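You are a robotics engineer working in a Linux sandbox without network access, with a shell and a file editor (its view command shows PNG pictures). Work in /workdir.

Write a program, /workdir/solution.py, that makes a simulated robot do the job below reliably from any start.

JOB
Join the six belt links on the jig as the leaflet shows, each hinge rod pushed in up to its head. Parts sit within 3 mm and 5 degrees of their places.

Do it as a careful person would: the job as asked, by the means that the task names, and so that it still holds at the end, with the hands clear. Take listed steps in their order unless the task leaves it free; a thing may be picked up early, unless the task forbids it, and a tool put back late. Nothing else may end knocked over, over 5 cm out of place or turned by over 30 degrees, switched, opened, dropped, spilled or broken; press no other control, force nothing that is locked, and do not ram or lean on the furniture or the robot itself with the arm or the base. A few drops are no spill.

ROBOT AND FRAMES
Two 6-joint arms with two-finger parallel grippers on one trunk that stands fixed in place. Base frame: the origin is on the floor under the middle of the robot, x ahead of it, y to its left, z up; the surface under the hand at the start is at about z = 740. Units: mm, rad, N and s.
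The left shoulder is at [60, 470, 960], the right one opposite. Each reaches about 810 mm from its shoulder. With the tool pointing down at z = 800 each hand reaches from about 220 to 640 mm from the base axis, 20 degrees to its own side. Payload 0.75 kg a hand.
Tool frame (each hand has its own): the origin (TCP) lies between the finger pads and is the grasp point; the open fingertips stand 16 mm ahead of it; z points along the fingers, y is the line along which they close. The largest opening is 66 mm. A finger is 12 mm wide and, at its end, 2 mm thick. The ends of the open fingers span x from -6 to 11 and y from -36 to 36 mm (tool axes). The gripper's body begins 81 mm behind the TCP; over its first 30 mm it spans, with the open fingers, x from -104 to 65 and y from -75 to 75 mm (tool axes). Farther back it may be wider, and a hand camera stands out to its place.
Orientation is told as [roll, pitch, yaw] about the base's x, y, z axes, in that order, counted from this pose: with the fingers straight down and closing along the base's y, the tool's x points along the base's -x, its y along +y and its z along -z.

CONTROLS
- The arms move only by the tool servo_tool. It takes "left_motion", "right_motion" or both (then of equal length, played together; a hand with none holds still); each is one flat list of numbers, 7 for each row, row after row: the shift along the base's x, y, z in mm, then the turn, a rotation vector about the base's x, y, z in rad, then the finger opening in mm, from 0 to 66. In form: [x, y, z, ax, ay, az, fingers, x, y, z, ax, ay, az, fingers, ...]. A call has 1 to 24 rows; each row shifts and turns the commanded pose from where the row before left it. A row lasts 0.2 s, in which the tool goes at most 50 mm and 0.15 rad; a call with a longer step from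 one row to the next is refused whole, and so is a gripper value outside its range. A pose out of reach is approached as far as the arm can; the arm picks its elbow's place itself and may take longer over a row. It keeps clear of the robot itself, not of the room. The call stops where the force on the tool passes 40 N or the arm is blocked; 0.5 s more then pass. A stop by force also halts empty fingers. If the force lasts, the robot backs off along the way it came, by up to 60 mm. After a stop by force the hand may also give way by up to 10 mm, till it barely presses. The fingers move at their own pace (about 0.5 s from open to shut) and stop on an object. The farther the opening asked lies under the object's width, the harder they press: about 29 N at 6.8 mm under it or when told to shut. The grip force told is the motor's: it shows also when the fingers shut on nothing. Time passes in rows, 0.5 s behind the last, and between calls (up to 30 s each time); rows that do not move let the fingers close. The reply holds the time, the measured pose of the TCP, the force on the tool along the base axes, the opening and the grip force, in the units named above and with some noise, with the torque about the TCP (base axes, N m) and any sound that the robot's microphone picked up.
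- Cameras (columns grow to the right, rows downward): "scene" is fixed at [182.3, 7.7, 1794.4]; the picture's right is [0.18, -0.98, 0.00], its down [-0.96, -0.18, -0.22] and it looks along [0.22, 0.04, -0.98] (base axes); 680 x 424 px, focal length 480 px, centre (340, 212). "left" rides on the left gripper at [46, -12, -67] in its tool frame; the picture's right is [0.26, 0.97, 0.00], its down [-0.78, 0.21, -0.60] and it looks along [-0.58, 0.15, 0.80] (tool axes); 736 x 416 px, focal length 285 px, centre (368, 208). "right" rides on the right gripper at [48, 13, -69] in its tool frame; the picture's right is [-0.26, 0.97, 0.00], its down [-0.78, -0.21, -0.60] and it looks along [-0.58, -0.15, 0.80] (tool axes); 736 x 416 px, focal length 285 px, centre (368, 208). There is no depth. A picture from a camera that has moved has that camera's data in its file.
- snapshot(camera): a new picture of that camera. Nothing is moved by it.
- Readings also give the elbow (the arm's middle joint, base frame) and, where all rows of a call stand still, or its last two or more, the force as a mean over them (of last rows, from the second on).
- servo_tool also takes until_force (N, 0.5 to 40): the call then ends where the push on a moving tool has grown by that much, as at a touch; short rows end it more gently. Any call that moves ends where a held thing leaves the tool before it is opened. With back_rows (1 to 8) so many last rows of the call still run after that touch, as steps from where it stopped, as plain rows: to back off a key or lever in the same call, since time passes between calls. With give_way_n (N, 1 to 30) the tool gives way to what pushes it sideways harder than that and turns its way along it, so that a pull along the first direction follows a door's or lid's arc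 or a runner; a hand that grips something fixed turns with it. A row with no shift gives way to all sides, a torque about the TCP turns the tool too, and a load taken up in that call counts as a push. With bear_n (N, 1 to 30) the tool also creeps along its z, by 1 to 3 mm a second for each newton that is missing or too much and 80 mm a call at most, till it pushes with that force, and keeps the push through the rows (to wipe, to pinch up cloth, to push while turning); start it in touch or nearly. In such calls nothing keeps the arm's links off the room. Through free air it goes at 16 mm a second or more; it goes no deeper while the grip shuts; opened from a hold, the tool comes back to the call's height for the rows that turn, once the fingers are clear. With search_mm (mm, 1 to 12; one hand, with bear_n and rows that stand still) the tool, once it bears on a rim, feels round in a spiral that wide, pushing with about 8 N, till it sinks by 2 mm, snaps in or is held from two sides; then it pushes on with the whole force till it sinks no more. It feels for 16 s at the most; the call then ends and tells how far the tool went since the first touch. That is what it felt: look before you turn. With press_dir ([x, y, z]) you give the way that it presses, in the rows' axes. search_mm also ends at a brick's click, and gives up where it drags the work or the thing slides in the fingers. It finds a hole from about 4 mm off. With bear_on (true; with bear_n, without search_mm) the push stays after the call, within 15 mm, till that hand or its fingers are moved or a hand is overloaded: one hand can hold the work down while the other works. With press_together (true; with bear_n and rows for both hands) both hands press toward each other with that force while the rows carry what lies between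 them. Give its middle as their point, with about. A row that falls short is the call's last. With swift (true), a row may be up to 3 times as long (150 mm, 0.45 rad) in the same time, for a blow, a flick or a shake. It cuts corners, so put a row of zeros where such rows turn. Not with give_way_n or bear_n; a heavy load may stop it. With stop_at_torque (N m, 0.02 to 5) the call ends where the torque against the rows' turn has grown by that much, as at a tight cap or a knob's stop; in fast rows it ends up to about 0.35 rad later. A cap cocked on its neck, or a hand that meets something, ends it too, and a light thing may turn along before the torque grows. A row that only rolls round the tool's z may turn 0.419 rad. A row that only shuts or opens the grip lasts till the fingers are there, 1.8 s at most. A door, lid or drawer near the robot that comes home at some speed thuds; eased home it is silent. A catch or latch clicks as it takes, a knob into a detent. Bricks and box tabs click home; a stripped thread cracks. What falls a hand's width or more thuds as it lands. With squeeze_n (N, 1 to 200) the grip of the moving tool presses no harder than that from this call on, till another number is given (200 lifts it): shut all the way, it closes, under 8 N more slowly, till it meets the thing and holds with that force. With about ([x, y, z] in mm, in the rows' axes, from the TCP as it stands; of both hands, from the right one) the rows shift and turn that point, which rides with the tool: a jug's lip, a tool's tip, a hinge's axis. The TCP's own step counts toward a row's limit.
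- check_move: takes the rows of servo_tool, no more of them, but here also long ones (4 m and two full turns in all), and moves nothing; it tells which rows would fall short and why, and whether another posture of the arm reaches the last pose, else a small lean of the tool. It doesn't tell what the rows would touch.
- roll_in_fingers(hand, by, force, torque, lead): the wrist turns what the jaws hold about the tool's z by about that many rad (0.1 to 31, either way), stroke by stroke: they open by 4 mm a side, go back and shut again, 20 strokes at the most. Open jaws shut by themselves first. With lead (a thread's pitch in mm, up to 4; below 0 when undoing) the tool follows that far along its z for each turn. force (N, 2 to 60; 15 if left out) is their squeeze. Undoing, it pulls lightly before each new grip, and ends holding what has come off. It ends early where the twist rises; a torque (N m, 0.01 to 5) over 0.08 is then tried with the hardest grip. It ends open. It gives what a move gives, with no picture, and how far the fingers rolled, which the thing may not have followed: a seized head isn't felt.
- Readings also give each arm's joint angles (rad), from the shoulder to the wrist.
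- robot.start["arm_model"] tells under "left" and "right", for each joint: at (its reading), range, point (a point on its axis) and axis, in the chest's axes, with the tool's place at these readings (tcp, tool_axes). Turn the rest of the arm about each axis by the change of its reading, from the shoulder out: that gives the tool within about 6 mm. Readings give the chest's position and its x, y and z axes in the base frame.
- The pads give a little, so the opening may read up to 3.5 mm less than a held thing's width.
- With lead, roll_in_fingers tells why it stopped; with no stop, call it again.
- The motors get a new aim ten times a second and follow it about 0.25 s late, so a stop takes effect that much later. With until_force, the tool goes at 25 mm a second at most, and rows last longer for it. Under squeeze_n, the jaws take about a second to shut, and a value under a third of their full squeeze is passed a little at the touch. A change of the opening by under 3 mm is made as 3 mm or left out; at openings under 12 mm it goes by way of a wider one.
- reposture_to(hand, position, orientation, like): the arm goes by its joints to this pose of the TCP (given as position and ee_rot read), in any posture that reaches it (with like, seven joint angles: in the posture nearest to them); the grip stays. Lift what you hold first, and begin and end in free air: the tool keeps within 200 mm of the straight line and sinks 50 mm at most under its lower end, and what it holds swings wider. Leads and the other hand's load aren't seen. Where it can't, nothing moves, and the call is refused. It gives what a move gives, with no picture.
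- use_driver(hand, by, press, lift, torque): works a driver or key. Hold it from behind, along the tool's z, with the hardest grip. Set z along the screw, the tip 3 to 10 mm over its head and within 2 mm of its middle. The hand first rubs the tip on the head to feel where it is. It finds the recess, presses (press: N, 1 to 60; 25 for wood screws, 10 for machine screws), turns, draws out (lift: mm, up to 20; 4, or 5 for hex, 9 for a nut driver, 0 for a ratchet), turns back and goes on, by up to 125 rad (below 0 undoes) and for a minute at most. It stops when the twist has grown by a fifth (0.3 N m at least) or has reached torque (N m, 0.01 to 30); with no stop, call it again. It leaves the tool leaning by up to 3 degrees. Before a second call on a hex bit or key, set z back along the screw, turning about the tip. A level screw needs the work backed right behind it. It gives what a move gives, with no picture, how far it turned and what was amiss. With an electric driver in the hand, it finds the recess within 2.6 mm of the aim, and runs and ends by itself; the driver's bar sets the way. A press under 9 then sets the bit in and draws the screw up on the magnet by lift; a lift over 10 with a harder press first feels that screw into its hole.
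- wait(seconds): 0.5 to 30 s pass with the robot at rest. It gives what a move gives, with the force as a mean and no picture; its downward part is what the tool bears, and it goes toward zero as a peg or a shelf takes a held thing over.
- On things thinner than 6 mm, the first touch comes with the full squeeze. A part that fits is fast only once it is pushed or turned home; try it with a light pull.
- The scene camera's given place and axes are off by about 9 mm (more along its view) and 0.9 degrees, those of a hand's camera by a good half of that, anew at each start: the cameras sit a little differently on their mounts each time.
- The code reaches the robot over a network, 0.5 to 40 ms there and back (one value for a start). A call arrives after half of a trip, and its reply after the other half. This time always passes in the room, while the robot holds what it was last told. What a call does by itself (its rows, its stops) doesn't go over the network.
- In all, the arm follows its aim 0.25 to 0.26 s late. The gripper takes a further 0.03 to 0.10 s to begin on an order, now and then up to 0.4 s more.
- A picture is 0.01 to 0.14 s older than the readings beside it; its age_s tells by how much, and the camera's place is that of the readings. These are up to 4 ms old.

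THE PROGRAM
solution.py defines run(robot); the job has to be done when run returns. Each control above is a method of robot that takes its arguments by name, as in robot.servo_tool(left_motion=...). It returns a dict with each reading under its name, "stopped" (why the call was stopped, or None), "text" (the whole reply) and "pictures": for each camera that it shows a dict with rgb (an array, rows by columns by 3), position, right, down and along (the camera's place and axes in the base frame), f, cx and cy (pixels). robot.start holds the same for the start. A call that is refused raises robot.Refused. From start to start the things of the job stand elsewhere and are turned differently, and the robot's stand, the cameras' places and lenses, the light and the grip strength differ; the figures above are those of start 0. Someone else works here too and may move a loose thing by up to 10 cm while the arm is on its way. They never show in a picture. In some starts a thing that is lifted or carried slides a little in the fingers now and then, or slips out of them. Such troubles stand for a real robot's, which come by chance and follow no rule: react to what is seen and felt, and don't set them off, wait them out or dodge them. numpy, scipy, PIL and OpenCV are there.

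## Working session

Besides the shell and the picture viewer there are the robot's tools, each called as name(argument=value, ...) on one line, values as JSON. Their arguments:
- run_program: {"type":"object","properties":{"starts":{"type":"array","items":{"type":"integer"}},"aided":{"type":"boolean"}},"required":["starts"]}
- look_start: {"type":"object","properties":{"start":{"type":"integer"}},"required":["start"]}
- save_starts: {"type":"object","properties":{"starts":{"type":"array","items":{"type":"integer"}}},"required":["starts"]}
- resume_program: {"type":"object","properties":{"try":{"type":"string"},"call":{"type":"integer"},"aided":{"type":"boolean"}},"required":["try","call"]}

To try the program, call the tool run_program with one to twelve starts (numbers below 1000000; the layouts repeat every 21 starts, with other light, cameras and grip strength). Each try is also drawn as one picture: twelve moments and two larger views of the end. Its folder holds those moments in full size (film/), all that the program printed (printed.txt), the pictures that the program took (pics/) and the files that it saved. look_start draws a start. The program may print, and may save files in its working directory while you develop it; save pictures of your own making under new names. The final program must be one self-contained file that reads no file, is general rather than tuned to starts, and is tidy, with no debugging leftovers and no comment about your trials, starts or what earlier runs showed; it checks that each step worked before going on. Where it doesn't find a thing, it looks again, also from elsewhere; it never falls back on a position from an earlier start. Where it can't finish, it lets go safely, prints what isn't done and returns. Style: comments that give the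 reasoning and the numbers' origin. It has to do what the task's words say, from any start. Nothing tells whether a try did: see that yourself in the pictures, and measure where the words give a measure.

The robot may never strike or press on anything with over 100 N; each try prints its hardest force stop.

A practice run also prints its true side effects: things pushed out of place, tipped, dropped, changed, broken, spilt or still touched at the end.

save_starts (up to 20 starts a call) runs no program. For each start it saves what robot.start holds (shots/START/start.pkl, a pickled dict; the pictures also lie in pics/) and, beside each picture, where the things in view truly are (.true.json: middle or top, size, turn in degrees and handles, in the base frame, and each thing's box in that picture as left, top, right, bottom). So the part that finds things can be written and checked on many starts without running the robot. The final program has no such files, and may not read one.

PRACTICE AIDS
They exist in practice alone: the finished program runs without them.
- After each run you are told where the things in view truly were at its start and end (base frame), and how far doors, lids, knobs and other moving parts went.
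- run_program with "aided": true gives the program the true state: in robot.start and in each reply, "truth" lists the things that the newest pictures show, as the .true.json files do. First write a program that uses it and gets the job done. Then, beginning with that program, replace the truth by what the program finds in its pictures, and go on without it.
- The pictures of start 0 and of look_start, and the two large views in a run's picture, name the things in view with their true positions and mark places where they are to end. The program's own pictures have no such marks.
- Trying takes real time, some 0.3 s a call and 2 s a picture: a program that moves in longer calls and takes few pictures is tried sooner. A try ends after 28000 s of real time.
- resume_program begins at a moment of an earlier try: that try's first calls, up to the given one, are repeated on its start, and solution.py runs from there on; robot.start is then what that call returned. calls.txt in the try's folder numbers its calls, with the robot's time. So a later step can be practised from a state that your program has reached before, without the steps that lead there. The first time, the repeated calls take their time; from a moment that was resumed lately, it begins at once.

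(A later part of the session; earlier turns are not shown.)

```bash
cd /workdir && cat src/00_header* src/10_base* src/20_shapes* src/30_view*
```

```text
"""Sets six belt links on their jig and joins them with five hinge rods.

The scene camera gives a rough map of the table before every move. All fine work is done by the
hands' cameras: measured shapes of the jig, the links and the rods are fitted to the edges in
their pictures, which also shows by how much the arms' readings are off.

A link is taken by its rib, measured in the fingers, lowered onto its teeth and looked at again.
A rod is taken by its head, lined up with its hinge under both hands' cameras, pushed in, and
seen to be home. A part that no arm can take all the way goes by a free spot on the table.
When a step fails, the hands are emptied, lost parts are looked for, a link that has fallen over is
set upright, and the move is planned anew.

Poses are 4 x 4 matrices; lengths are in mm and angles in rad.
"""
import itertools

import cv2
import numpy as np
from scipy.optimize import least_squares
from scipy.spatial import ConvexHull
from scipy.spatial.transform import Rotation

HANDS = ("left", "right")
UP = np.array([0.0, 0.0, 1.0])
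TABLE = 740.0                   # height of the work surface, from the task


class Mishap(Exception):
    """A step went wrong; the things have to be looked at anew."""


# ---------------------------------------------------------------- poses

def rot(axis, angle):
    c, s = np.cos(angle), np.sin(angle)
    i, j = {"x": (1, 2), "y": (2, 0), "z": (0, 1)}[axis]
    R = np.eye(3)
    R[i, i], R[i, j], R[j, i], R[j, j] = c, -s, s, c
    return R


def pose(p=(0, 0, 0), R=None):
    T = np.eye(4)
    T[:3, 3] = p
    if R is not None:
        T[:3, :3] = R
    return T


def inv(T):
    return pose(-T[:3, :3].T @ T[:3, 3], T[:3, :3].T)


def apply(T, points):
    return np.asarray(points, float) @ T[:3, :3].T + T[:3, 3]


def twist(x):
    """The pose of a shift x[:3] and a rotation vector x[3:]."""
    return pose(x[:3], Rotation.from_rotvec(x[3:]).as_matrix())


def step(A, B):
    """Shift and rotation vector, both in the outer frame, that lead from pose A to B."""
    turn = Rotation.from_matrix(B[:3, :3] @ A[:3, :3].T).as_rotvec()
    return np.r_[B[:3, 3] - A[:3, 3], turn]


def offset(A, B):
    """Pose B as a shift and a rotation vector in the axes of A."""
    return step(np.eye(4), inv(A) @ B)


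def shifted(T, by):
    return pose(by) @ T


def nudged(T, by):
    """The pose after a step as step() gives it."""
    return pose(T[:3, 3] + by[:3], Rotation.from_rotvec(by[3:]).as_matrix() @ T[:3, :3])


def between(A, B, count):
    """So many poses on the straight way from A to B, the last of them B."""
    return [nudged(A, step(A, B) * k / count) for k in range(1, count + 1)]


def wrap(angle):
    return (angle + np.pi) % (2 * np.pi) - np.pi


def norm(v):
    return float(np.linalg.norm(v))


def heading(T):
    """Direction of a part's long (y) axis over the table."""
    return np.arctan2(T[1, 1], T[0, 1])


def flat(x, y, z, direction):
    """A level pose whose y axis points in this direction."""
    return pose((x, y, z), rot("z", direction - np.pi / 2))


# ---------------------------------------------------------------- shapes

def box(x, y, z):
    """The corners of a box with these ranges."""
    return np.array(list(itertools.product(x, y, z)), float)


def convex(corners):
    """A solid as its faces' planes, and the middle and radius of a ball around it."""
    corners = np.array(corners, float)
    planes = np.unique(ConvexHull(corners).equations.round(6), axis=0)
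    middle = corners.mean(0)
    return planes, middle, np.linalg.norm(corners - middle, axis=1).max()


def wire(corners, gap):
    """Points along the twelve edges of a solid whose corners are listed like a box's."""
    pairs = [(corners[i], corners[i + bit]) for i in range(8) for bit in (1, 2, 4) if not i & bit]
    points = [np.linspace(a, b, int(norm(b - a) / gap) + 2) for a, b in pairs]
    return np.unique(np.concatenate(points).round(3), axis=0)


class Shape:
    """A part as the cameras see it: points on its edges, and solids that hide things."""

    def __init__(self, colour=None, middle=(0, 0, 0)):
        self.colour, self.middle = colour, middle
        self.edges = np.zeros((0, 4, 3))    # point, tangent, normals of the two faces
        self.rounds = []                    # cones along y, whose outline depends on the view
        self.solids = []
        self.bulk = []                      # a few coarser solids, to keep clear of
        self.skin = np.zeros((0, 3))        # points on these, for when the part is carried

    def solid(self, corners):
        self.solids.append(convex(corners))

    def keep_off(self, x, y, z):
        self.bulk.append(convex(box(x, y, z)))
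        self.skin = np.r_[self.skin, wire(box(x, y, z), 10)]

    def line(self, a, b, n1, n2, gap=2.5):
        a, b = np.array(a, float), np.array(b, float)
        count = max(1, round(norm(b - a) / gap))
        rows = [(a + (b - a) * (k + 0.5) / count, (b - a) / norm(b - a), n1, n2)
                for k in range(count)]
        self.edges = np.concatenate([self.edges, rows])

    def block(self, x, y, low, z0, z1, top=None, foot=True, gap=2.5):
        """An upright block of half sizes low, tapering to the half sizes top."""
        top = top or low
        signs = ((-1, -1), (1, -1), (1, 1), (-1, 1))
        lo = np.array([(x + a * low[0], y + b * low[1], z0) for a, b in signs], float)
        hi = np.array([(x + a * top[0], y + b * top[1], z1) for a, b in signs], float)
        sides = np.cross(np.roll(lo, -1, 0) - lo, hi - lo)
        for i in range(4):
            self.line(hi[i - 1], hi[i], sides[i - 1], (0, 0, 1), gap)
            self.line(lo[i], hi[i], sides[i - 1], sides[i], gap)
            if foot:
                self.line(lo[i - 1], lo[i], sides[i - 1], (0, 0, -1), gap)
        self.solid(np.r_[lo, hi])

    def ring(self, x, y, z, radius, face, bore=False):
        """A circle round the y direction on an end face that looks along face * y."""
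        rows = []
        for a in (np.arange(14) + 0.5) * 2 * np.pi / 14:
            out, end = np.array([np.cos(a), 0, np.sin(a)]), (0, face, 0)
            rows.append(((x, y, z) + radius * out, (-out[2], 0, out[0]), end, end if bore else out))
        self.edges = np.concatenate([self.edges, rows])

    def cone(self, x, z, y0, y1, r0, r1):
        self.rounds.append((x, z, y0, y1, r0, r1))
        self.solid([(x + r * np.cos(a), y, z + r * np.sin(a))
                    for y, r in ((y0, r0), (y1, r1)) for a in np.arange(10) * np.pi / 5])

    def outline(self, eye):
        """Points and tangents of the edges that face an eye (given in the part's frame)."""
        front = (np.einsum("nkj,nj->nk", self.edges[:, 2:], eye - self.edges[:, 0]) > 0).any(1)
        points, tangents = [self.edges[front, 0]], [self.edges[front, 1]]
        for x, z, y0, y1, r0, r1 in self.rounds:
            slope = (r1 - r0) / (y1 - y0)
            cosine = (r0 + slope * (eye[1] - y0)) / max(np.hypot(eye[0] - x, eye[2] - z), 1e-6)
            if abs(cosine) >= 1:
                continue
            y = np.arange(y0 + 1, y1, 2.0)
            r = r0 + slope * (y - y0)
            for side in (-1, 1):
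                a = np.arctan2(eye[2] - z, eye[0] - x) + side * np.arccos(cosine)
                points.append(np.c_[x + r * np.cos(a), y, z + r * np.sin(a)])
                tangents.append(np.tile((slope * np.cos(a), 1, slope * np.sin(a)), (len(y), 1)))
        return np.concatenate(points), np.concatenate(tangents)

    def hides(self, eye, points):
        """Which points lie behind this part for the eye (all in the part's frame)."""
        behind = np.zeros(len(points), bool)
        rays = points - eye
        units = rays / np.linalg.norm(rays, axis=1)[:, None]
        for planes, middle, radius in self.solids:
            to = middle - eye
            near = np.flatnonzero(~behind & (to @ to - (units @ to) ** 2 < radius ** 2))
            if len(near):
                # The solid is taken 0.2 mm small, so that it doesn't hide its own edges.
                rate = rays[near] @ planes[:, :3].T
                cut = -(planes[:, :3] @ eye + planes[:, 3] + 0.2) / np.where(rate == 0, 1e-9, rate)
                enters = np.where(rate < 0, cut, 0).max(1)
                behind[near] = enters < np.minimum(np.where(rate >= 0, cut, 1).min(1), 1)
        return behind


class Thing:
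    """A shape at a pose; it unpacks like the pairs that Fit and clearance take."""

    def __init__(self, shape, T, askew=False):
        self.shape, self.T = shape, T
        self.askew = askew                  # it lies tilted, or on top of something

    def __iter__(self):
        return iter((self.shape, self.T))

    @property
    def middle(self):
        return apply(self.T, self.shape.middle)

    def is_at(self, other, within=None):
        """Whether this may be the other part; two rods can lie much closer than two links."""
        within = within or (20 if self.shape is ROD else 30)
        return self.shape is other.shape and norm((self.middle - other.middle)[:2]) < within


# All sizes of parts were measured by fitting these shapes to close pictures of them.
# Links and jig: x runs along the belt, y along the hinges away from the robot, z up.
PITCH = 50.0                    # from hinge to hinge
HINGE_Z = 7.0                   # hinge axis over a link's underside
BODY_Z = 14.0                   # a link's body; its rib stands on it
HALF_WIDTH = 42.0               # from a link's middle to its end faces
KNUCKLES = (35.4, 7.1, -21.2)   # where they are along the hinge on the side toward -x
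RIB_TOP = {"blue": 29.0, "yellow": 29.0, "white": 50.0}
JIG_Z = TABLE + 45.0            # top of the jig's plate
TOOTH_Z = 9.0
HEAD, HEAD_RADIUS, SHAFT = 18.0, 5.5, 83.0
ROD_Z = TABLE + 29.0            # axis of a rod that lies in the rest
# The leaflet, from left to right: its steps 2 to 4 set these down, step 5 adds the rods.
BELT = ("blue", "white", "blue", "yellow", "white", "blue")


def link_shape(colour):
    """Three knuckles a side, staggered so that the link is the same after half a turn."""
    s = Shape(colour, (0, 0, HINGE_Z))
    s.block(0, 0, (16.9, HALF_WIDTH), 0, BODY_Z)
    s.block(0, 0, (2.2, 40), BODY_Z, RIB_TOP[colour])
    for side, y in itertools.product((-1, 1), KNUCKLES):
        x, y = side * PITCH / 2, -side * y
        s.cone(x, HINGE_Z, y - 6.1, y + 6.1, 7.1, 7.1)
        s.solid(box((side * 16, x), (y - 6.1, y + 6.1), (0.7, 13.3)))
        for face in (-1, 1):
            s.ring(x, y + 6.1 * face, HINGE_Z, 7.1, face)
            s.ring(x, y + 6.1 * face, HINGE_Z, 3.9, face, bore=True)
            s.line((side * 17, y + 6.1 * face, 13.3), (side * 22, y + 6.1 * face, 13.3),
                   (0, 0, 1), (0, face, 0))
    s.keep_off((-32, 32), (-HALF_WIDTH, HALF_WIDTH), (0, BODY_Z))
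    s.keep_off((-2.2, 2.2), (-40, 40), (BODY_Z, RIB_TOP[colour]))
    return s


def jig_shape():
    """A plate on two legs, with a pair of tapered teeth for each link."""
    s = Shape()
    s.block(0, 0, (164, 39), -11.8, 0, gap=3)
    for k, y in itertools.product(range(6), (-26, 26)):
        s.block((k - 2.5) * PITCH, y, (5.6, 6.6), 0, 5, gap=4)
        s.block((k - 2.5) * PITCH, y, (5.6, 6.6), 5, TOOTH_Z, (3.6, 4.6), foot=False, gap=4)
    for x in (-140, 140):
        s.solid(box((x - 12, x + 12), (-20, 20), (-45, -12)))
        s.keep_off((x - 12, x + 12), (-20, 20), (-45, -12))
        s.keep_off((x, x * 1.22), (-12, 12), (-45, -38))        # the leg's foot
    s.keep_off((-164, 164), (-39, 39), (-12, 0))
    s.keep_off((-131, 131), (-32, 32), (0, TOOTH_Z))
    return s


def rod_shape():
    """Its origin is at the head's shoulder, and y runs to the point."""
    s = Shape("orange", (0, (SHAFT - HEAD) / 2, 0))
    s.cone(0, 0, -HEAD + 0.4, 0, 5.4, 5.4)
    s.cone(0, 0, 0, SHAFT - 6.5, 2.75, 2.75)
    s.cone(0, 0, SHAFT - 6.5, SHAFT, 2.75, 1.1)
    s.ring(0, -HEAD + 0.4, 0, 5.3, -1)
    s.ring(0, 0, 0, 5.3, 1)
    s.ring(0, SHAFT, 0, 1.1, 1)
    s.keep_off((-HEAD_RADIUS, HEAD_RADIUS), (-HEAD, 0), (-HEAD_RADIUS, HEAD_RADIUS))
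    s.keep_off((-2.7, 2.7), (0, SHAFT), (-2.7, 2.7))
    return s


END_FOR_END = pose((0, SHAFT - HEAD, 0), rot("z", np.pi))


def lying(x, y, direction):
    """A rod on the table: it rests on its head's shoulder and on the end of its shaft."""
    return flat(x, y, TABLE + HEAD_RADIUS, direction) @ pose(R=rot("x", -2.75 / 76.5))


def leaflet_shape():
    """An A3 sheet that leans back on a prop; the origin is the middle of its lower edge."""
    s = Shape()
    corners = [(-210, 0, 1), (210, 0, 1), (210, 140, 263), (-210, 140, 263)]
    for k in range(4):
        s.line(corners[k - 1], corners[k], (0, -1, 0.5), (0, -1, 0.5), 8)
    for x in (-210, 210):
        s.line((x, 0, 1), (x, 193, 1), (x, 0, 0), (x, 0, 0), 8)
    s.solid(corners + [(-210, 193, 0), (210, 193, 0)])
    s.bulk = s.solids
    return s


def rest_shape():
    """The rods' rest, as an obstacle only: two rails on a board."""
    s = Shape()
    s.keep_off((-100, 100), (-32, -20), (0, 31))
    s.keep_off((-100, 100), (20, 32), (0, 31))
    s.keep_off((-100, 100), (-40, 40), (0, 12))
    return s


# A finger in the tool frame, with y counted outward from half the opening: a wedge, and the
# round root behind it. Triangulated from the hand cameras' pictures at two openings.
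FINGER_TIP = np.array([4.7, 0.0, 16.0])
FINGER_WEDGE = np.array([(9.6, 0, 16), (-0.3, 0, 16), (9.6, 1.7, 16), (-0.3, 1.7, 16),
                         (19.3, 5.7, -35.5), (-19.1, 5.2, -35.5),
                         (19.7, 24.8, -35.5), (-19.1, 24.8, -35.5)])
FINGER_ROOT = np.array([(x, y, z) for x, z in ((19, -35), (26, -43), (27, -52), (21, -59),
                                               (11, -81), (-30, -81), (-19, -35))
                        for y in (-0.11 * (z - 16), 28)])


def finger_shape(side, grow=0.0):
    """The finger on this side of the tool's y; grow widens it as a thing that hides others."""
    s = Shape()
    for corners in (FINGER_WEDGE, FINGER_ROOT):
        spread = [c + grow * np.array(d) for c in corners
                  for d in itertools.product((-1, 1), repeat=3)]
        s.solid(np.array(spread) * (1, side, 1))
    w = FINGER_WEDGE * (1, side, 1)
    front, back, inner, outer = (1, 0, 0.18), (-1, 0, 0.2), (0, -side, -0.1), (0, side, 0.45)
    s.line(w[0], w[1], inner, inner, 1.0)
    s.line(w[1], w[5], inner, back, 1.5)
    s.line(w[0], w[4], inner, front, 1.5)
    s.line(w[2], w[6], outer, front, 1.5)
    s.bulk = s.solids
    return s


LINKS = {colour: link_shape(colour) for colour in RIB_TOP}
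JIG, ROD, LEAFLET, REST = jig_shape(), rod_shape(), leaflet_shape(), rest_shape()
PARTS = [*LINKS.values(), ROD]
FINGERS = {side: finger_shape(side) for side in (-1, 1)}
FINGER_SHADES = {side: finger_shape(side, grow=1.2) for side in (-1, 1)}


def fingers(tool, width, shapes=FINGER_SHADES):
    return [(shapes[side], tool @ pose((0, side * width / 2, 0))) for side in (-1, 1)]


# The rest of a gripper, as the other hand's camera shows it: the fingers' rail, the motors,
< truncated lines 369-395 >
...ast; more than enough isn't told."""
    least = enough
    for shape, T in parts:
        local = (points - T[:3, 3]) @ T[:3, :3]
        for planes, middle, radius in shape.bulk:
            near = local[((local - middle) ** 2).sum(1) < (radius + enough) ** 2]
            if len(near):
                least = min(least, (near @ planes[:, :3].T + planes[:, 3]).max(1).min())
    return least


# ---------------------------------------------------------------- pictures

# A grid over all of the table that the arms can reach.
CELL = 2.0
PLAN = np.dstack(np.meshgrid(np.arange(100, 950, CELL), np.arange(-800, 800, CELL), indexing="ij"))
# Points in the middle of the table, before the robot; most of them are bare.
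TABLE_MIDDLE = box(np.arange(280, 620, 10), np.arange(-420, 420, 10), [TABLE])


class View:
    """A picture, the place of its camera, and what is known to stand in the way."""

    def __init__(self, picture, camera=None, screens=()):
        self.rgb = picture["rgb"].astype(np.float32)
        self.f = picture["f"]
        self.centre = np.array([picture["cx"], picture["cy"]]) - 0.5    # pixel middles
        self.size = np.array(self.rgb.shape[1::-1])
        self.camera = told_camera(picture) if camera is None else camera
        self.screens = list(screens)
        self.smooth = cv2.GaussianBlur(self.rgb, (0, 0), 0.6)
        # Most of a picture is even, so the median slope is the grain; an edge has to top it.
        slope = np.linalg.norm(self.smooth[:, 2:] - self.smooth[:, :-2], axis=2)
        self.faint = max(3.0, 1.2 * float(np.median(slope)))
        self.cache = {}

    def follow(self, motion):
        """Moves the camera, with what rides along with it, to where it has turned out to be."""
        self.camera = motion @ self.camera
        self.screens = [part if isinstance(part, Thing) else (part[0], motion @ part[1])
                        for part in self.screens]

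    def project(self, points):
        """Pixels and depths of points in the world."""
        local = apply(inv(self.camera), points)
        depth = local[..., 2]
        return self.centre + self.f * local[..., :2] / np.maximum(depth, 1)[..., None], depth

    def rays(self):
        """A point on each pixel's line of sight."""
        uv = np.dstack(np.meshgrid(*map(np.arange, self.size))) - self.centre
        return apply(self.camera, np.dstack([uv, np.full(uv.shape[:2], self.f)]))

    def at_height(self, point, z):
        """Where the line of sight through a point meets the height z."""
        eye = self.camera[:3, 3]
        return eye + (point - eye) * (z - eye[2]) / (point[2] - eye[2])

    def inside(self, points, border=3):
        uv, depth = self.project(points)
        return (depth > 15) & ((uv > border) & (uv < self.size - 1 - border)).all(-1)

    def clear(self, points, others=()):
        """Which points are in the picture with nothing in front of them."""
        seen = self.inside(points)
        seen[seen] = ~hidden(self.camera[:3, 3], points[seen], self.screens + list(others))
        return seen

    def outline(self, parts):
        """The edge points of these (shape, pose) pairs that show, and their tangents."""
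        points, tangents = [], []
        for shape, T in parts:
            p, t = shape.outline(apply(inv(T), self.camera[:3, 3]))
            points.append(apply(T, p))
            tangents.append(t @ T[:3, :3].T)
        points, tangents = np.concatenate(points), np.concatenate(tangents)
        seen = self.clear(points, parts)
        return points[seen], tangents[seen]

    def normals(self, points, tangents):
        along = self.project(points + 0.1 * tangents)[0] - self.project(points)[0]
        along /= np.linalg.norm(along, axis=1)[:, None] + 1e-9
        return np.c_[-along[:, 1], along[:, 0]]

    def pixels(self, image, points):
        """What an image of this view has where these points show."""
        u, v = np.clip(self.project(points)[0].round(), 0, self.size - 1).astype(int).T
        return image[v, u]

    def hues(self):
        """Logarithms of red to green, of blue to green and of green, and where there is light.

        They are taken against the bare table's, so that the camera's colour cast drops out.
        """
        if "hues" not in self.cache:
            logs = np.log(cv2.GaussianBlur(self.rgb, (0, 0), 0.8) + 8)
            red, green, blue = logs.transpose(2, 0, 1)
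            hues = np.dstack([red - green, blue - green, green])
            bare = TABLE_MIDDLE[self.clear(TABLE_MIDDLE)]
            table = self.pixels(hues, bare) if len(bare) > 60 else hues.reshape(-1, 3)
            table = table[table[:, 2] >= np.percentile(table[:, 2], 35)]    # no arms or shadows
            self.cache["hues"] = (*(hues - np.median(table, 0)).transpose(2, 0, 1),
                                  logs.max(2) > np.log(36))
        return self.cache["hues"]

    def paint(self, colour):
        """From 0 to 1, how much each pixel looks like this colour of plastic."""
        if colour not in self.cache:
            red, blue, green, lit = self.hues()
            # Measured (red, blue): blue links (-0.1, 0.7), yellow (0.1, -0.6), rods (0.4, -0.3),
            # wood (0.15, -0.25), and white plastic, steel and paper (-0.05, 0.1).
            light = (green + 0.45) / 0.2
            level = np.minimum.reduce({
                "blue": [(blue - 0.35) / 0.2],
                "yellow": [(-blue - 0.33) / 0.15, (0.28 - red) / 0.08],
                "orange": [(red - 0.24) / 0.12],
                "thin orange": [(red - 0.11) / 0.12],       # a far shaft, blurred into the table
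                "wood": [(red - 0.04) / 0.05, (blue + 0.5) / 0.1],
                "white": [(blue - 0.03) / 0.04, (0.33 - blue) / 0.1, light],
                "table": [(0.07 - np.hypot(red, blue)) / 0.02, light]}[colour])
            self.cache[colour] = (np.clip(level, 0, 1) * lit).astype(np.float32)
        return self.cache[colour]

    def share_of(self, colour, points):
        """How much of this colour the picture shows at these points."""
        return self.pixels(self.paint(colour), points).mean()

    def from_above(self, image, z):
        """An image of this view laid out on the grid PLAN at the height z."""
        uv = self.project(np.dstack([PLAN, np.full(PLAN.shape[:2], z)]))[0].astype(np.float32)
        return cv2.remap(image, uv[..., 0], uv[..., 1], cv2.INTER_LINEAR)

    def lure(self, blur, colour):
        """For each of 8 directions, how much of an edge (and of the colour) is near a pixel."""
        if "edges" not in self.cache:
            gx, gy = (cv2.Sobel(self.smooth, -1, *d) / 4 for d in ((1, 0), (0, 1)))
            xx, xy, yy = (gx * gx).sum(2), (gx * gy).sum(2), (gy * gy).sum(2)
            power = np.sqrt(xx + yy)
            level = power ** 2 / (power ** 2 + (3 * self.faint) ** 2)
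            double = np.arctan2(2 * xy, xx - yy)
            maps = np.array([level * np.maximum(np.cos(double - k * np.pi / 4), 0) ** 3
                             for k in range(8)], np.float32)
            self.cache["edges"] = maps - 0.5 * maps.mean(0)     # clutter is no edge
        if (blur, colour) not in self.cache:
            # Blurring thins a line out; the gain gives it back its height.
            maps = np.array([cv2.GaussianBlur(m, (0, 0), blur) for m in self.cache["edges"]])
            maps = np.tanh(maps * (0.6 + 0.6 * blur))
            if colour:
                maps += 0.5 * cv2.GaussianBlur(self.paint(colour), (0, 0), blur)
            self.cache[blur, colour] = maps
        return self.cache[blur, colour]

    def nearest_edges(self, uv, normals, reach):
        """Distance along each normal to the likeliest edge, and that edge's strength."""
        s = np.arange(-reach - 1, reach + 1.01, 0.5)
        profile = 0
        for k in (-1, 0, 1):
            start = uv + k * normals[:, ::-1] * (1, -1)
            at = (start[:, None] + s[:, None] * normals[:, None]).astype(np.float32)
            profile = profile + cv2.remap(self.smooth, at[..., 0], at[..., 1], cv2.INTER_LINEAR,
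                                          borderMode=cv2.BORDER_REPLICATE) / 3
        slope, s = np.linalg.norm(profile[:, 2:] - profile[:, :-2], axis=2), s[1:-1]
        middle = slope[:, 1:-1]
        peaks = (middle >= slope[:, 2:]) & (middle > slope[:, :-2])
        merit = peaks * np.sqrt(middle) * np.exp(-0.5 * (s[1:-1] / (0.6 * reach)) ** 2)
        rows, best = np.arange(len(uv)), merit.argmax(1) + 1
        a, b, c = (slope[rows, best + k] for k in (-1, 0, 1))
        found = merit.max(1) > 0
        fine = np.where(found, 0.25 * (a - c) / np.minimum(a - 2 * b + c, -1e-6), 0)
        return s[best] + fine, b * found


def told_camera(picture):
    axes = np.array([picture["right"], picture["down"], picture["along"]], float).T
    return pose(picture["position"], Rotation.from_matrix(axes).as_matrix())


class Fit:
    """Moves a rigid group of parts till its edges lie on those of one or more pictures.

    The group is expected where parts puts it, give or take sigma (mm and rad, along and
    about the axes of the pose pivot). Afterwards move is the motion found, count the number of
    the group's edge points that show, and score the share of them that met an edge.
    """

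    def __init__(self, views, parts, pivot, sigma, search=0):
        self.views, self.parts, self.pivot = views, parts, pivot
        self.sigma = np.array(sigma, float)
        self.move, self.score, self.count = np.eye(4), 0.0, 0
        seen = self.outlines(np.zeros(6))
        if sum(len(p) for p, _ in seen) < 12:
            return
        starts = [np.zeros(6)] + (self.search(seen, search) if search else [])
        tried = [self.refine(x, seen, (6, 4, 3, 2) if k == 0 else (3, 3, 2))
                 for k, x in enumerate(starts)]
        x = max(tried, key=lambda t: t[1] - 0.004 * norm(t[0] / self.sigma) ** 2)[0]
        seen = self.outlines(x)
        self.count = sum(len(p) for p, _ in seen)
        if self.count >= 12:
            x, self.score = self.refine(x, seen, (2, 2, 1.5))
            self.move = self.motion(x)

    def motion(self, x):
        return self.pivot @ twist(x) @ inv(self.pivot)

    def outlines(self, x):
        """What shows of the group when moved by x, given in its expected place."""
        M = self.motion(x)
        seen = [view.outline([(s, M @ T) for s, T in self.parts]) for view in self.views]
        return [(apply(inv(M), p), t @ M[:3, :3]) for p, t in seen]

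    def slopes(self, view, points, x):
        """Pixels of the points, and how they change with each element of x."""
        uv = view.project(apply(self.motion(x), points))[0]
        steps = np.diag([1e-2] * 3 + [1e-4] * 3)
        return uv, np.stack([(view.project(apply(self.motion(x + d), points))[0] - uv) / d.sum()
                             for d in steps], axis=2)

    def refine(self, x, seen, reaches):
        prior = np.diag(self.sigma ** -2.0)
        for reach in reaches:
            rows, gaps, strengths, plays = [], [], [], []
            M = self.motion(x)
            for view, (points, tangents) in zip(self.views, seen):
                if len(points):
                    uv, J = self.slopes(view, points, x)
                    normals = view.normals(apply(M, points), tangents @ M[:3, :3].T)
                    gap, strength = view.nearest_edges(uv, normals, reach)
                    rows.append(np.einsum("ni,nij->nj", normals, J))
                    gaps.append(gap)
                    strengths.append(strength / view.faint)
                    # An edge is found to 0.6 pixels, and the shapes are right to 0.2 mm.
                    plays.append(np.hypot(0.6, 0.2 * view.f / view.project(apply(M, points))[1]))
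            J, gap, strength, play = map(np.concatenate, (rows, gaps, strengths, plays))
            trust = np.clip((strength - 0.5) / 3, 0, 1)
            dx = np.zeros(6)
            for _ in range(5):      # least squares that give way to outliers
                weight = trust / (1 + ((gap - J @ dx) / (0.25 * reach)) ** 2)
                normal = (J.T * weight) @ J + prior
                dx = np.linalg.solve(normal, (J.T * weight) @ gap - prior @ x)
            x = x + dx
        met = np.clip(strength / 2, 0, 1) * np.exp(-0.5 * ((gap - J @ dx) / play) ** 2)
        return x, float(met.mean())

    def judge(self, view, points, tangents):
        """A function that rates many poses at once on a blurred map of a picture's edges."""
        normals = view.normals(points, tangents)
        turn = np.round(np.arctan2(normals[:, 1], normals[:, 0]) * 8 / np.pi).astype(int) % 8
        local = apply(inv(self.pivot), points).astype(np.float32)
        to_camera = inv(view.camera) @ self.pivot
        colours = {shape.colour for shape, _ in self.parts}
        colour = colours.pop() if len(colours) == 1 else None

        def merit(X, blur):
            R = to_camera[:3, :3] @ Rotation.from_rotvec(X[:, 3:]).as_matrix()
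            c = R.astype(np.float32) @ local.T
            c += apply(to_camera, X[:, :3]).astype(np.float32)[:, :, None]
            scale = np.float32(view.f) / np.maximum(c[:, 2], 1)
            u, v = ((c[:, k] * scale + np.float32(view.centre[k] + 0.5)).astype(np.int32)
                    for k in (0, 1))
            within = (u >= 0) & (u < view.size[0]) & (v >= 0) & (v < view.size[1])
            hits = view.lure(blur, colour)[turn, v * within, u * within]
            return np.where(within, hits, 0.15).sum(1)

        return merit, np.einsum("ni,nij->nj", normals, self.slopes(view, points, np.zeros(6))[1])

    def search(self, seen, rounds):
        """Starts for refine: random poses, bred on ever sharper maps of the pictures."""
        rng, judges = np.random.default_rng(0), []
        for view, (points, tangents) in zip(self.views, seen):
            some = rng.permutation(len(points))[:220]
            judges += [self.judge(view, points[some], tangents[some])] if len(some) else []
        J = np.concatenate([slopes for _, slopes in judges])

        def merit(X, blur):
            return (sum(judge(X, blur) for judge, _ in judges) / len(J)
                    - 0.004 * ((X / self.sigma) ** 2).sum(1))

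        starts = []
        for _ in range(rounds):
            X = rng.normal(size=(2000, 6)) * self.sigma
            for blur in (5.0, 5.0, 2.5, 2.5, 2.5, 1.2, 1.2):
                best = X[np.argsort(-merit(X, blur))[:50]]
                # Offspring differ by about the blur in the picture, whichever way they move.
                spread = np.linalg.inv(J.T @ J / len(J) * 4 / blur ** 2
                                       + np.diag(4 / self.sigma ** 2))
                noise = rng.normal(size=(750, 6)) @ np.linalg.cholesky(spread).T
                X = np.r_[best, np.repeat(best, 15, 0) + noise]
            starts.append(X[np.argmax(merit(X, 1.2))])
        return starts
```

```bash
cd /workdir && sed -n 255,300p src/20_shapes.py; cat src/40_scene* src/50_arm*
```

```text
FINGERS = {side: finger_shape(side) for side in (-1, 1)}
FINGER_SHADES = {side: finger_shape(side, grow=1.2) for side in (-1, 1)}


def fingers(tool, width, shapes=FINGER_SHADES):
    return [(shapes[side], tool @ pose((0, side * width / 2, 0))) for side in (-1, 1)]


# The rest of a gripper, as the other hand's camera shows it: the fingers' rail, the motors,
# the box on the far side, and the camera (on its place for either hand).
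GRIPPER_BOXES = [box((-24, 24), (-75, 75), (-100, -66)), box((-35, 35), (-35, 35), (-230, -100)),
                 box((-110, -25), (-25, 25), (-137, -92)), box((24, 65), (-24, 24), (-92, -70))]
GRIPPER = Shape()
GRIPPER.solids = GRIPPER.bulk = [convex(corners) for corners in GRIPPER_BOXES]
# The beam that carries the arms, in the base frame: there check_move begins to refuse.
BEAM = Shape()
BEAM.keep_off((0, 168), (-800, 800), (TABLE, 830))
BODY_SKIN = np.concatenate([wire(corners, 14) for corners in GRIPPER_BOXES])
FINGER_SKIN = np.r_[wire(FINGER_WEDGE, 6), wire(box((-27, 26), (5, 28), (-66, -42)), 12)]


def finger_skin(width):
    finger = FINGER_SKIN + (0, width / 2, 0)
    return np.r_[finger, finger * (1, -1, 1)]


def hidden(eye, points, parts):
    """Which points lie behind any of these parts for the eye."""
    behind = np.zeros(len(points), bool)
    for shape, T in parts:
        behind[~behind] = shape.hides(apply(inv(T), eye), apply(inv(T), points[~behind]))
    return behind


def clearance(points, parts, enough=40.0):
    """How far the points stay from these parts, at least; more than enough isn't told."""
    least = enough
    for shape, T in parts:
        local = (points - T[:3, 3]) @ T[:3, :3]
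        for planes, middle, radius in shape.bulk:
            near = local[((local - middle) ** 2).sum(1) < (radius + enough) ** 2]
            if len(near):
                least = min(least, (near @ planes[:, :3].T + planes[:, 3]).max(1).min())
    return least


# ---------------------------------------------------------------- the table from above

NEAR = 380.0        # farther from a hand's camera, a rod's shaft is under four pixels wide


def footprint(shape):
    """A part as level rectangles about its middle: x, y, z and two half sizes each."""
    if shape is ROD:
        return [(0, -41.5, 0, 5.5, 9), (0, 8, 0, 2.75, 41)]
    body = [(0, 0, 17, 42)] + [(s * 24, s * y, 8, 6) for s in (-1, 1) for y in (-35, -7, 21)]
    return ([(x, y, z, a, b) for x, y, a, b in body for z in (-3, 5)]
            + [(0, 0, z, 2.5, 40) for z in np.arange(RIB_TOP[shape.colour] - HINGE_Z, 7, -3)])


def matches(view, colour, z, rectangles, directions, where, apart=0, border=8, known=None):
    """Places (score, x, y, direction) of a coloured outline on these cells, the best first."""
    plan = view.from_above(view.paint(colour), z)
    if known is not None:       # what is behind known things may or may not have the colour
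        plan = np.where(view.from_above(known, z), 0.3, plan).astype(np.float32)
    # What stands higher shows farther from the camera, by so much in the picture's middle.
    slant = view.camera[:2, 2] / max(-view.camera[2, 2], 0.5)
    half = int(max(np.hypot(abs(x) + a, abs(y) + b) + abs(h) * norm(slant) + border
                   for x, y, h, a, b in rectangles) / CELL)
    cells = np.dstack(np.mgrid[-half:half + 1, -half:half + 1]) * CELL
    scores = []
    for direction in directions:
        R = rot("z", direction - np.pi / 2)[:2, :2]
        outside = np.min([(np.abs((cells - h * slant) @ R - (x, y)) - (a, b)).max(2)
                          for x, y, h, a, b in rectangles], axis=0)
        core = np.clip(0.5 - outside / CELL, 0, 1)
        rim = (outside > CELL / 2) & (outside < border)
        scores.append(cv2.filter2D(plan, -1, core / core.sum() - rim / rim.sum()))
    best, which = np.where(where, np.max(scores, axis=0), -1), np.argmax(scores, axis=0)
    while True:
        at = np.unravel_index(best.argmax(), best.shape)
        yield best[at], *PLAN[at], directions[which[at]]
        cv2.circle(best, (int(at[1]), int(at[0])), int(apart / CELL), -1, cv2.FILLED)


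def settle(view, shape, T, sigma=(4, 4, 1e-3, 1e-6, 1e-6, 0.08), search=0):
    """A level part's pose, made exact on the picture's edges, and the fit."""
    fit = Fit([view], [(shape, T)], T, sigma, search)
    return fit.move @ T, fit


def covered(view, parts):
    """The picture's pixels that these parts fill, a little widened."""
    mask = np.zeros(view.rgb.shape[:2], np.uint8)
    for shape, T in parts:
        uv, depth = view.project(apply(T, shape.edges[:, 0] if len(shape.edges) else shape.skin))
        if (depth > 15).any():
            cv2.fillConvexPoly(mask, cv2.convexHull(uv[depth > 15].round().astype(np.int32)), 1)
    return cv2.dilate(mask, np.ones((3, 3)))


def cell_of(points):
    """The index into PLAN of points over the table."""
    cell = (np.asarray(points)[..., :2] - PLAN[0, 0]) / CELL
    return tuple(np.clip(cell, 0, np.array(PLAN.shape[:2]) - 1).astype(int).T)


def find_table(view):
    """For each cell of PLAN, how far it lies inside the table's edges."""
    bare = (view.from_above(view.paint("table"), TABLE) > 0.5).astype(np.uint8)
    labels = cv2.connectedComponents(cv2.morphologyEx(bare, cv2.MORPH_OPEN, np.ones((7, 7))))[1]
    # Things on the table may cut it into patches; all of some size in its middle belong to it.
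    patches = np.flatnonzero(np.bincount(labels[cell_of(TABLE_MIDDLE)]) > 0.05 * len(TABLE_MIDDLE))
    top = (np.isin(labels, patches) & (labels > 0)).astype(np.uint8)
    if top.any():
        cv2.fillConvexPoly(top, cv2.convexHull(cv2.findNonZero(top)), 1)
    return cv2.distanceTransform(np.pad(top, 1), cv2.DIST_L2, 5)[1:-1, 1:-1] * CELL


def find_jig(view, table):
    """The jig's front faces the robot, so only turns of up to 15 degrees are tried."""
    rough = matches(view, "white", JIG_Z, [(0, 0, 0, 164, 39)], np.radians(np.arange(-15, 16, 3)),
                    table > 60, 100)
    # The jig scores over 0.6 on its colour and its edges, the leaflet about 0.5 on both.
    best = (1.1, None)
    for score, x, y, a in itertools.islice(rough, 3):
        T, fit = settle(view, JIG, flat(x, y, JIG_Z, a), (6, 6, 1e-3, 1e-6, 1e-6, 0.03), 1)
        best = (score + fit.score, T) if score + fit.score > best[0] else best
    return best[1]


def find_leaflet(view, jig):
    """Its lower edge is where a long band of paper begins behind the jig."""
    paper = np.maximum(view.paint("white"), view.paint("blue")) * (1 - covered(view, [(JIG, jig)]))
    plan = view.from_above(paper.astype(np.float32), TABLE)
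    plan[PLAN[..., 0] < jig[0, 3]] = 0
    best = (0.4, None)
    cells = np.dstack(np.mgrid[-130:131, -130:131]) * CELL
    for direction in np.radians(np.arange(-30, 31, 3)):
        x, y = np.moveaxis(cells @ rot("z", direction - np.pi / 2)[:2, :2], 2, 0)
        core = (np.abs(x) < 210) & (y > 0) & (y < 24)
        front = (np.abs(x) < 210) & (y < 0) & (y > -24)
        ends = (np.abs(x) > 216) & (np.abs(x) < 250) & (y > 0) & (y < 24)
        score = cv2.filter2D(plan, -1, core / core.sum() - front / front.sum()
                             - 0.3 * ends / ends.sum())
        if score.max() > best[0]:
            at = np.unravel_index(score.argmax(), score.shape)
            best = (score[at], flat(*PLAN[at], TABLE, direction))
    if best[1] is None:
        return None
    return settle(view, LEAFLET, best[1], (15, 6, 1e-3, 1e-6, 1e-6, 0.03), 2)[0]


def find_rest(view, table):
    """The wooden rest, or None."""
    rough = matches(view, "wood", TABLE + 15, [(0, 0, h, 100, 40) for h in (-10, 10)],
                    np.radians(np.arange(0, 180, 4)), table > 0, border=20)
    score, x, y, a = next(rough)
    return flat(x, y, TABLE, a) if score > 0.35 else None


def find_links(view, shape, table, known):
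    """Links of one colour that stand on the table, the likeliest first."""
    rough = matches(view, shape.colour, TABLE + HINGE_Z, footprint(shape),
                    np.radians(np.arange(0, 180, 7.5)), table > 0, 55, known=known)
    fits = [settle(view, shape, flat(x, y, TABLE, a)) + (score,)
            for score, x, y, a in itertools.islice(rough, 7) if score > 0.3]
    # Real links score 0.6 to 0.9 on their edges, streaks on the floor under 0.4.
    fits.sort(key=lambda f: -f[1].score - f[2])
    return [T for T, fit, _ in fits if fit.score > 0.47]


def find_rods(view, colour, z, directions, where, known):
    """Rods that lie level at this height, the likeliest first."""
    # Each rod also matches when shifted along itself, so many more places are taken than five.
    rough = itertools.islice(matches(view, colour, z, footprint(ROD), directions, where, 12,
                                     known=known), 50)
    rods = []
    # A blurred rod matches nearly as well end for end; in doubt its head is toward the robot.
    for score, x, y, a in sorted(rough, key=lambda m: -m[0] - 0.02 * np.cos(m[3])):
        again = any((np.abs(apply(inv(T), (x, y, z)) - ROD.middle)[:2] < (12, 70)).all()
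                    for T in rods)
        if score > 0.35 and not again:
            T = flat(x, y, z, a) @ inv(pose(ROD.middle))
            T, fit = settle(view, ROD, T, (2, 4, 1e-3, 1e-6, 1e-6, 0.04))
            if score + fit.score > 1:
                rods.append(T)
    return rods


def colour_spots(view, shape, table, known):
    """Level poses at which a part's colour shows, whether or not its edges fit there."""
    rough = matches(view, shape.colour, TABLE + 15, footprint(shape),
                    np.radians(np.arange(0, 360 if shape is ROD else 180, 7.5)), table > 0, 60,
                    known=known)
    return [flat(x, y, TABLE + 15, a)
            for score, x, y, a in itertools.islice(rough, 3) if score > 0.3]


def over_jig(jig, point):
    return (np.abs(apply(inv(jig), point)[:2]) < (180, 55)).all()


def tumbled(view, shape, spots, jig):
    """Poses in which a part may have come to rest at these spots, the likelier first."""
    # An overturned link rests on its rib and a row of knuckles; others lean or stand on end.
    tilts = ([("x", 0), ("x", 0.45), ("x", -0.45)] if shape is ROD else
             [("x", 0), ("y", 2.2 if shape.colour == "white" else 2.6), ("x", 0.7), ("y", 0.7),
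              ("x", 1.45), ("y", 1.5), ("x", 2.3)])
    turns = sorted(np.arange(12) * np.pi / 6, key=lambda turn: abs(np.sin(turn)))
    for tilt, turn, spot in itertools.product(tilts, turns, spots):
        R = rot("z", turn) @ spot[:3, :3] @ rot(*tilt)
        height = -((shape.skin - shape.middle) @ R[2]).min()
        low, high = (view.at_height(spot[:3, 3], z + height) for z in (TABLE, JIG_Z + 15))
        if view.clear(low[None])[0]:
            yield pose(low, R) @ inv(pose(shape.middle))
        if over_jig(jig, high):
            yield pose(high, R) @ inv(pose(shape.middle))


def showing(views, thing):
    """The share of a part's outline that nothing else hides."""
    whole = 0
    for view in views:
        eye = apply(inv(thing.T), view.camera[:3, 3])
        whole += np.sum(~thing.shape.hides(eye, thing.shape.outline(eye)[0]))
    return sum(len(view.outline([thing])[0]) for view in views) / whole


def find_stray(views, shape, starts, alike, doubt=15):
    """The part that best fits close pictures near one of these poses, however it lies.

    It is none of the parts alike. The result is a list, which is empty if there is no such part.
    """
    view, rod = views[0], shape is ROD
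    spine = [(0, y, 0) for y in range(-15, 75, 5)] if rod else box((-9, 9), (-15, 15), (2, 12))
    # A rod that is known would fit again, tilted and nearer or farther; so its colour is hidden.
    paint = view.paint(shape.colour) * (1 - covered(view, alike if rod else []))
    sigma = np.array((1, 1, 1, 0.014, 1e-7 if rod else 0.014, 0.011))
    best = (0, [])
    for T in starts:
        for size, least in ((doubt, 0.42), (4, 0.56)):
            fit = Fit(views, [(shape, T)], T @ pose(shape.middle), size * sigma, search=2)
            T = fit.move @ T
            if fit.score < least:
                break
        else:
            T = flat(*T[:3, 3], heading(T)) @ pose(R=rot("x", np.arcsin(T[2, 1]))) if rod else T
            thing = Thing(shape, T)
            # It has to show from near and in its colour, and it can't be sunk into the table.
            if (norm(thing.middle - view.camera[:3, 3]) < NEAR
                    and view.pixels(paint, apply(T, spine)).mean() > 0.4
                    and apply(T, shape.skin)[:, 2].min() > TABLE - 12
                    and not any(thing.is_at(other, 12) for other in alike)):
                merit = (fit.score - least) * (showing(views, thing) - (0.65 if rod else 0.4))
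                best = max(best, (merit / (0.35 if rod else 0.6), [thing]), key=lambda b: b[0])
        if best[0] > 0.13:
            break
    return best[1]


# ---------------------------------------------------------------- arms

# Lengths and joint ranges as robot.start["arm_model"] gives them. The joints are counted as
# waist, shoulder, elbow, forearm roll, wrist bend, wrist roll. The wrist is kept bent by
# 0.2 rad at least: when it is straight, its two roll joints swing wildly.
UPPER, KINK, FOREARM, HAND = np.hypot(300, 60), np.arctan2(60, 300), 300.0, 199.7
LOWEST = np.array([-3.05, -1.81, 0.04, -3.05, 0.2, -3.05])
HIGHEST = np.array([3.05, 1.22, 3.10, 3.05, 2.19, 3.05])
STRETCH = UPPER + FOREARM - 2.5         # the wrist's farthest, with the elbow still a bit bent
DOWN = np.diag([-1.0, 1.0, -1.0])       # the tool's axes at roll, pitch and yaw 0
OPEN = 66.0
# By how much a moving joint trails its aim for friction: three quarters of what was measured,
# so that making up for it never overshoots.
FRICTION = np.array([0.003, 0.011, 0.005, 0.004, 0.004, 0.004])


def leaning(direction, lean):
    """Tool axes that close across a direction, with the wrist leaning back from it."""
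    return rot("z", direction) @ rot("y", -lean) @ DOWN


def facing(T):
    """The direction across which a tool closes, as leaning() takes it."""
    return heading(T) - np.pi / 2


def forward(shoulder, q):
    """The poses of the forearm (at the elbow) and of the tool for these joint angles."""
    upper = rot("z", q[0]) @ rot("y", q[1] + KINK)
    fore = pose(shoulder + UPPER * upper[:, 2], rot("z", q[0]) @ rot("y", q[1] + q[2]))
    wrist = pose((0, 0, FOREARM), rot("z", q[3]) @ rot("y", q[4]) @ rot("z", q[5]))
    return fore, fore @ wrist @ pose((0, 0, HAND))


def inverse(shoulder, T):
    """Joint angles, elbow up, and the wrist's distance, for one tool pose or an array of them."""
    w = T[..., :3, 3] - HAND * T[..., :3, 2] - shoulder
    distance = np.linalg.norm(w, axis=-1)
    cosine = (distance ** 2 - UPPER ** 2 - FOREARM ** 2) / (2 * UPPER * FOREARM)
    bend = np.arccos(np.clip(cosine, -1, 1))
    waist = np.arctan2(w[..., 1], w[..., 0])
    tilt = (np.arctan2(np.hypot(w[..., 0], w[..., 1]), w[..., 2])
            - np.arctan2(FOREARM * np.sin(bend), UPPER + FOREARM * np.cos(bend)))
    fore = Rotation.from_euler("ZY", np.c_[np.ravel(waist), np.ravel(tilt + bend)]).inv()
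    M = fore.as_matrix().reshape(np.shape(waist) + (3, 3)) @ T[..., :3, :3]
    return np.stack([waist, tilt - KINK, bend + KINK, np.arctan2(M[..., 1, 2], M[..., 0, 2]),
                     np.arccos(np.clip(M[..., 2, 2], -1, 1)),
                     np.arctan2(M[..., 2, 1], -M[..., 2, 0])], axis=-1), distance


class Arm:
    """One arm, moved by the true poses of its tool, in the frame of the scene camera's map.

    The true pose differs from the readings by an offset in each joint and by the map's shift;
    both are learnt from pictures of the jig. What that leaves over at the latest picture is
    kept as a local correction.
    """

    def __init__(self, robot, hand):
        self.robot, self.hand = robot, hand
        self.side = 1 if hand == "left" else -1
        self.shoulder = (np.array(robot.start["chest position"])
                         + robot.start["arm_model"][hand]["point"][1])
        self.offsets, self.shift, self.local = np.zeros(6), np.zeros(3), np.zeros(6)
        self.sightings = []
        self.take(robot.start)
        self.aim, self.width = self.read, OPEN      # as last told
        self.goal = self.angles                     # where the joints are meant to be
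        self.way = np.zeros(6)                      # -1 to 1: how each joint moved last
        self.lag = np.zeros(6)                      # how far the aim must lead, beyond friction
        self.mount = None                           # the camera, in the tool's frame
        self.load = None                            # the held Thing, posed in the tool's frame

    def take(self, reply):
        turn = Rotation.from_euler("xyz", reply[self.hand + "_ee_rot"]).as_matrix()
        self.read = pose(reply[self.hand + "_position"], turn @ DOWN)
        self.angles = inverse(self.shoulder, self.read)[0]
        self.opening = reply[self.hand + "_width"]

    def true_pose(self, angles):
        T = shifted(forward(self.shoulder, angles + self.offsets)[1], self.shift)
        return nudged(T, self.local)

    @property
    def tool(self):
        return self.true_pose(self.angles)

    def solve(self, T):
        """Motor angles and the wrist's distance for true tool poses."""
        T = np.array(T)
        T[..., :3, 3] -= self.shift + self.local[:3]
        T[..., :3, :3] = Rotation.from_rotvec(-self.local[3:]).as_matrix() @ T[..., :3, :3]
        q, distance = inverse(self.shoulder, T)
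        return q - self.offsets, distance

    def strain(self, T, spare=1.0):
        """How awkward poses are: 0 if easy, infinite if too near the end of the arm's range."""
        q, distance = self.solve(T)
        within = ((q > LOWEST + 0.1 * spare) & (q < HIGHEST - 0.1 * spare)).all(-1)
        cost = np.maximum(distance - 560, 0) / 20 + 5 * np.maximum(0.5 - q[..., 4], 0)
        return np.where(within & (distance < STRETCH - 6 * spare), cost, np.inf)

    def raised(self, T, by):
        """The pose so much higher, and drawn in if the arm would be too short for that."""
        if by <= 0:
            return T
        T = shifted(T, by * UP)
        q, distance = self.solve(T)
        return shifted(T, -max(distance - STRETCH + 6, 0) * rot("z", q[0])[:, 0])

    def aimed(self, target, direction, lean, distance):
        """The tool's pose at which its camera has a point in view from so far off."""
        R = leaning(direction, lean)
        # 0.38 rad off the tool's z, the camera looks just under its own fingertips.
        eye = target - distance * R @ rot("y", -0.38)[:, 2]
        return pose(eye - R @ self.mount[:3, 3], R)

    def stand(self, turn, reach, height):
        """An upright pose so far out from and over the shoulder, turned toward the arm's side."""
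        R = leaning(self.side * turn, 0)
        return pose(self.shoulder + self.shift - reach * R[:, 0] + height * UP, R)

    def gaps(self, T, eye, points):
        """How far the lines of sight to these points would pass the arm's middle line."""
        fore = forward(self.shoulder, self.solve(T)[0])[0]
        joints = np.array([self.shoulder, *apply(fore, [(0, 0, 0), (0, 0, FOREARM)]), T[:3, 3]])
        line = np.linspace(joints[:-1], joints[1:], 10).reshape(-1, 3) - eye
        rays = (points - eye) / np.linalg.norm(points - eye, axis=-1, keepdims=True)
        return np.sqrt(np.abs((line ** 2).sum(1) - np.maximum(rays @ line.T, 0) ** 2).min(-1))

    def correct(self, true):
        """Takes the tool to be at this pose now."""
        self.local = np.zeros(6)
        self.local = step(self.tool, true)

    def learn(self, true):
        """Fits the joint offsets and the map's shift to all poses seen at the jig so far."""
        if all(np.abs(self.angles - q).max() > 0.08 for q, _ in self.sightings):
            self.sightings.append((self.angles, true))
        # Expected sizes of the nine unknowns, and of what they leave unexplained (mm, rad).
        sizes = np.array([0.012, 0.012, 0.012, 0.035, 0.035, 0.035, 25, 25, 8])
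        noise = np.array([1.5, 1.5, 1.5, 0.007, 0.007, 0.007])

        def misfit(x):
            misses = [step(shifted(forward(self.shoulder, q + x[:6])[1], x[6:]), T) / noise
                      for q, T in self.sightings]
            return np.concatenate(misses + [x / sizes])

        x = least_squares(misfit, np.r_[self.offsets, self.shift], x_scale=sizes).x
        self.offsets, self.shift = x[:6], x[6:]
        self.correct(true)

    def shift_by(self, way):
        """Takes the hand to have been so much farther on, in all that was learnt."""
        self.shift = self.shift + way
        self.sightings = [(q, shifted(T, way)) for q, T in self.sightings]

    def move(self, path, pace=30.0, width=None, **options):
        """Goes through true poses at so many mm a row; returns why it stopped, or None."""
        self.width = self.width if width is None else width
        rows, last = [], self.true_pose(self.goal)
        for T in path:
            way = step(last, T)
            for point in between(last, T, int(max(norm(way[:3]) / pace, norm(way[3:]) / 0.11)) + 1):
                if np.isinf(self.strain(point, spare=0)):
                    raise Mishap(f"the {self.hand} arm can't reach")
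                rows.append(self.solve(point)[0])
            last = T
        return self.play(rows, **options)

    def play(self, goals, **options):
        rows = []
        for q in goals:
            self.way = np.clip(self.way + (q - self.goal) / 0.002, -1, 1)
            aim = q + self.lag + FRICTION * self.way
            aim[2] = max(aim[2], KINK + 0.1)        # the elbow is never told to lock straight
            aim = forward(self.shoulder, np.clip(aim, LOWEST - (0, 0, 0, 0, 0.1, 0), HIGHEST))[1]
            way = step(self.aim, aim)
            count = int(max(norm(way[:3]) / 49, norm(way[3:]) / 0.148)) + 1     # a row's limits
            rows += [[*(way / count), self.width]] * count
            self.aim, self.goal = aim, q
        for k in range(0, len(rows), 24):
            motion = {self.hand + "_motion": np.ravel(rows[k:k + 24]).tolist()}
            reply = self.robot.servo_tool(**motion, **options)
            self.take(reply)
            stopped = reply["stopped"] or ("out of reach" in reply["text"] and "out of reach")
            if stopped:
                # The rows left undone aren't told, so the aim is taken to be at the hand.
                self.aim, self.goal = self.read, self.angles
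                self.way, self.lag = np.zeros(6), np.zeros(6)
                return stopped
        return None

    def go(self, path, pace=30.0, width=None):
        """A move that is meant to touch nothing."""
        stopped = self.move(path, pace, width)
        if stopped:
            raise Mishap(f"the {self.hand} arm stopped: {stopped}")

    def pause(self, seconds=0.5):
        self.take(self.robot.wait(seconds=seconds))

    def grip(self, width, rows=5):
        """Opens or shuts the fingers, which may be up to 1 s in starting and travelling."""
        self.width = width
        self.play([self.goal] * rows)

    def holds(self, thickness, play=1.5):
        """The pads give, so the opening may read 3.5 mm under the width of what is held."""
        return max(thickness - 3.5, 2) < self.opening < thickness + play

    def tip_height(self, T):
        """How far the fingers' lowest corner would be over the table at the pose T."""
        return apply(T, finger_skin(self.opening))[:, 2].min() - TABLE

    def allow_for_lag(self, share=1.0):
        self.lag += share * np.clip(self.goal - self.angles, -0.04, 0.04)

    def miss(self, T, point=(0, 0, 0)):
        """From where a point of the tool is to where it would be at the pose T."""
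        return apply(T, point) - apply(self.tool, point)

    def creep(self, T, tolerance=3.0, stride=12.0):
        """Goes to T in short moves, each of which makes up for the miss of the one before."""
        start = self.true_pose(self.goal)
        stages = between(start, T, int(norm(step(start, T)[:3]) / stride) + 1)
        for k, stage in enumerate(stages + [T] * 3):
            if k >= len(stages) and norm(self.miss(T)) < tolerance:
                break
            self.allow_for_lag(0.7 if k else 0)
            self.go([stage], pace=8)

    def approach(self, T, way, tolerance, point=FINGER_TIP):
        """Comes to T along a direction, and again, till a point of the tool is near that line.

        The joints stick, so small corrections at the goal do nothing or too much; but the
        same run-up ends at the same place within a millimetre, and so does what follows it.
        """
        start = shifted(T, -24 * way)
        for _ in range(8):
            self.go([start] * 2 + between(start, T, 6), pace=12)
            miss = self.miss(T, point)
            along, turn = miss @ way, step(self.tool, T)[3:]
            if norm(miss - along * way) < tolerance and abs(along) < 2.5 and norm(turn) < 0.02:
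                return True
            self.allow_for_lag(1.0 if norm(miss) > 3 else 0.6)
        return False
```

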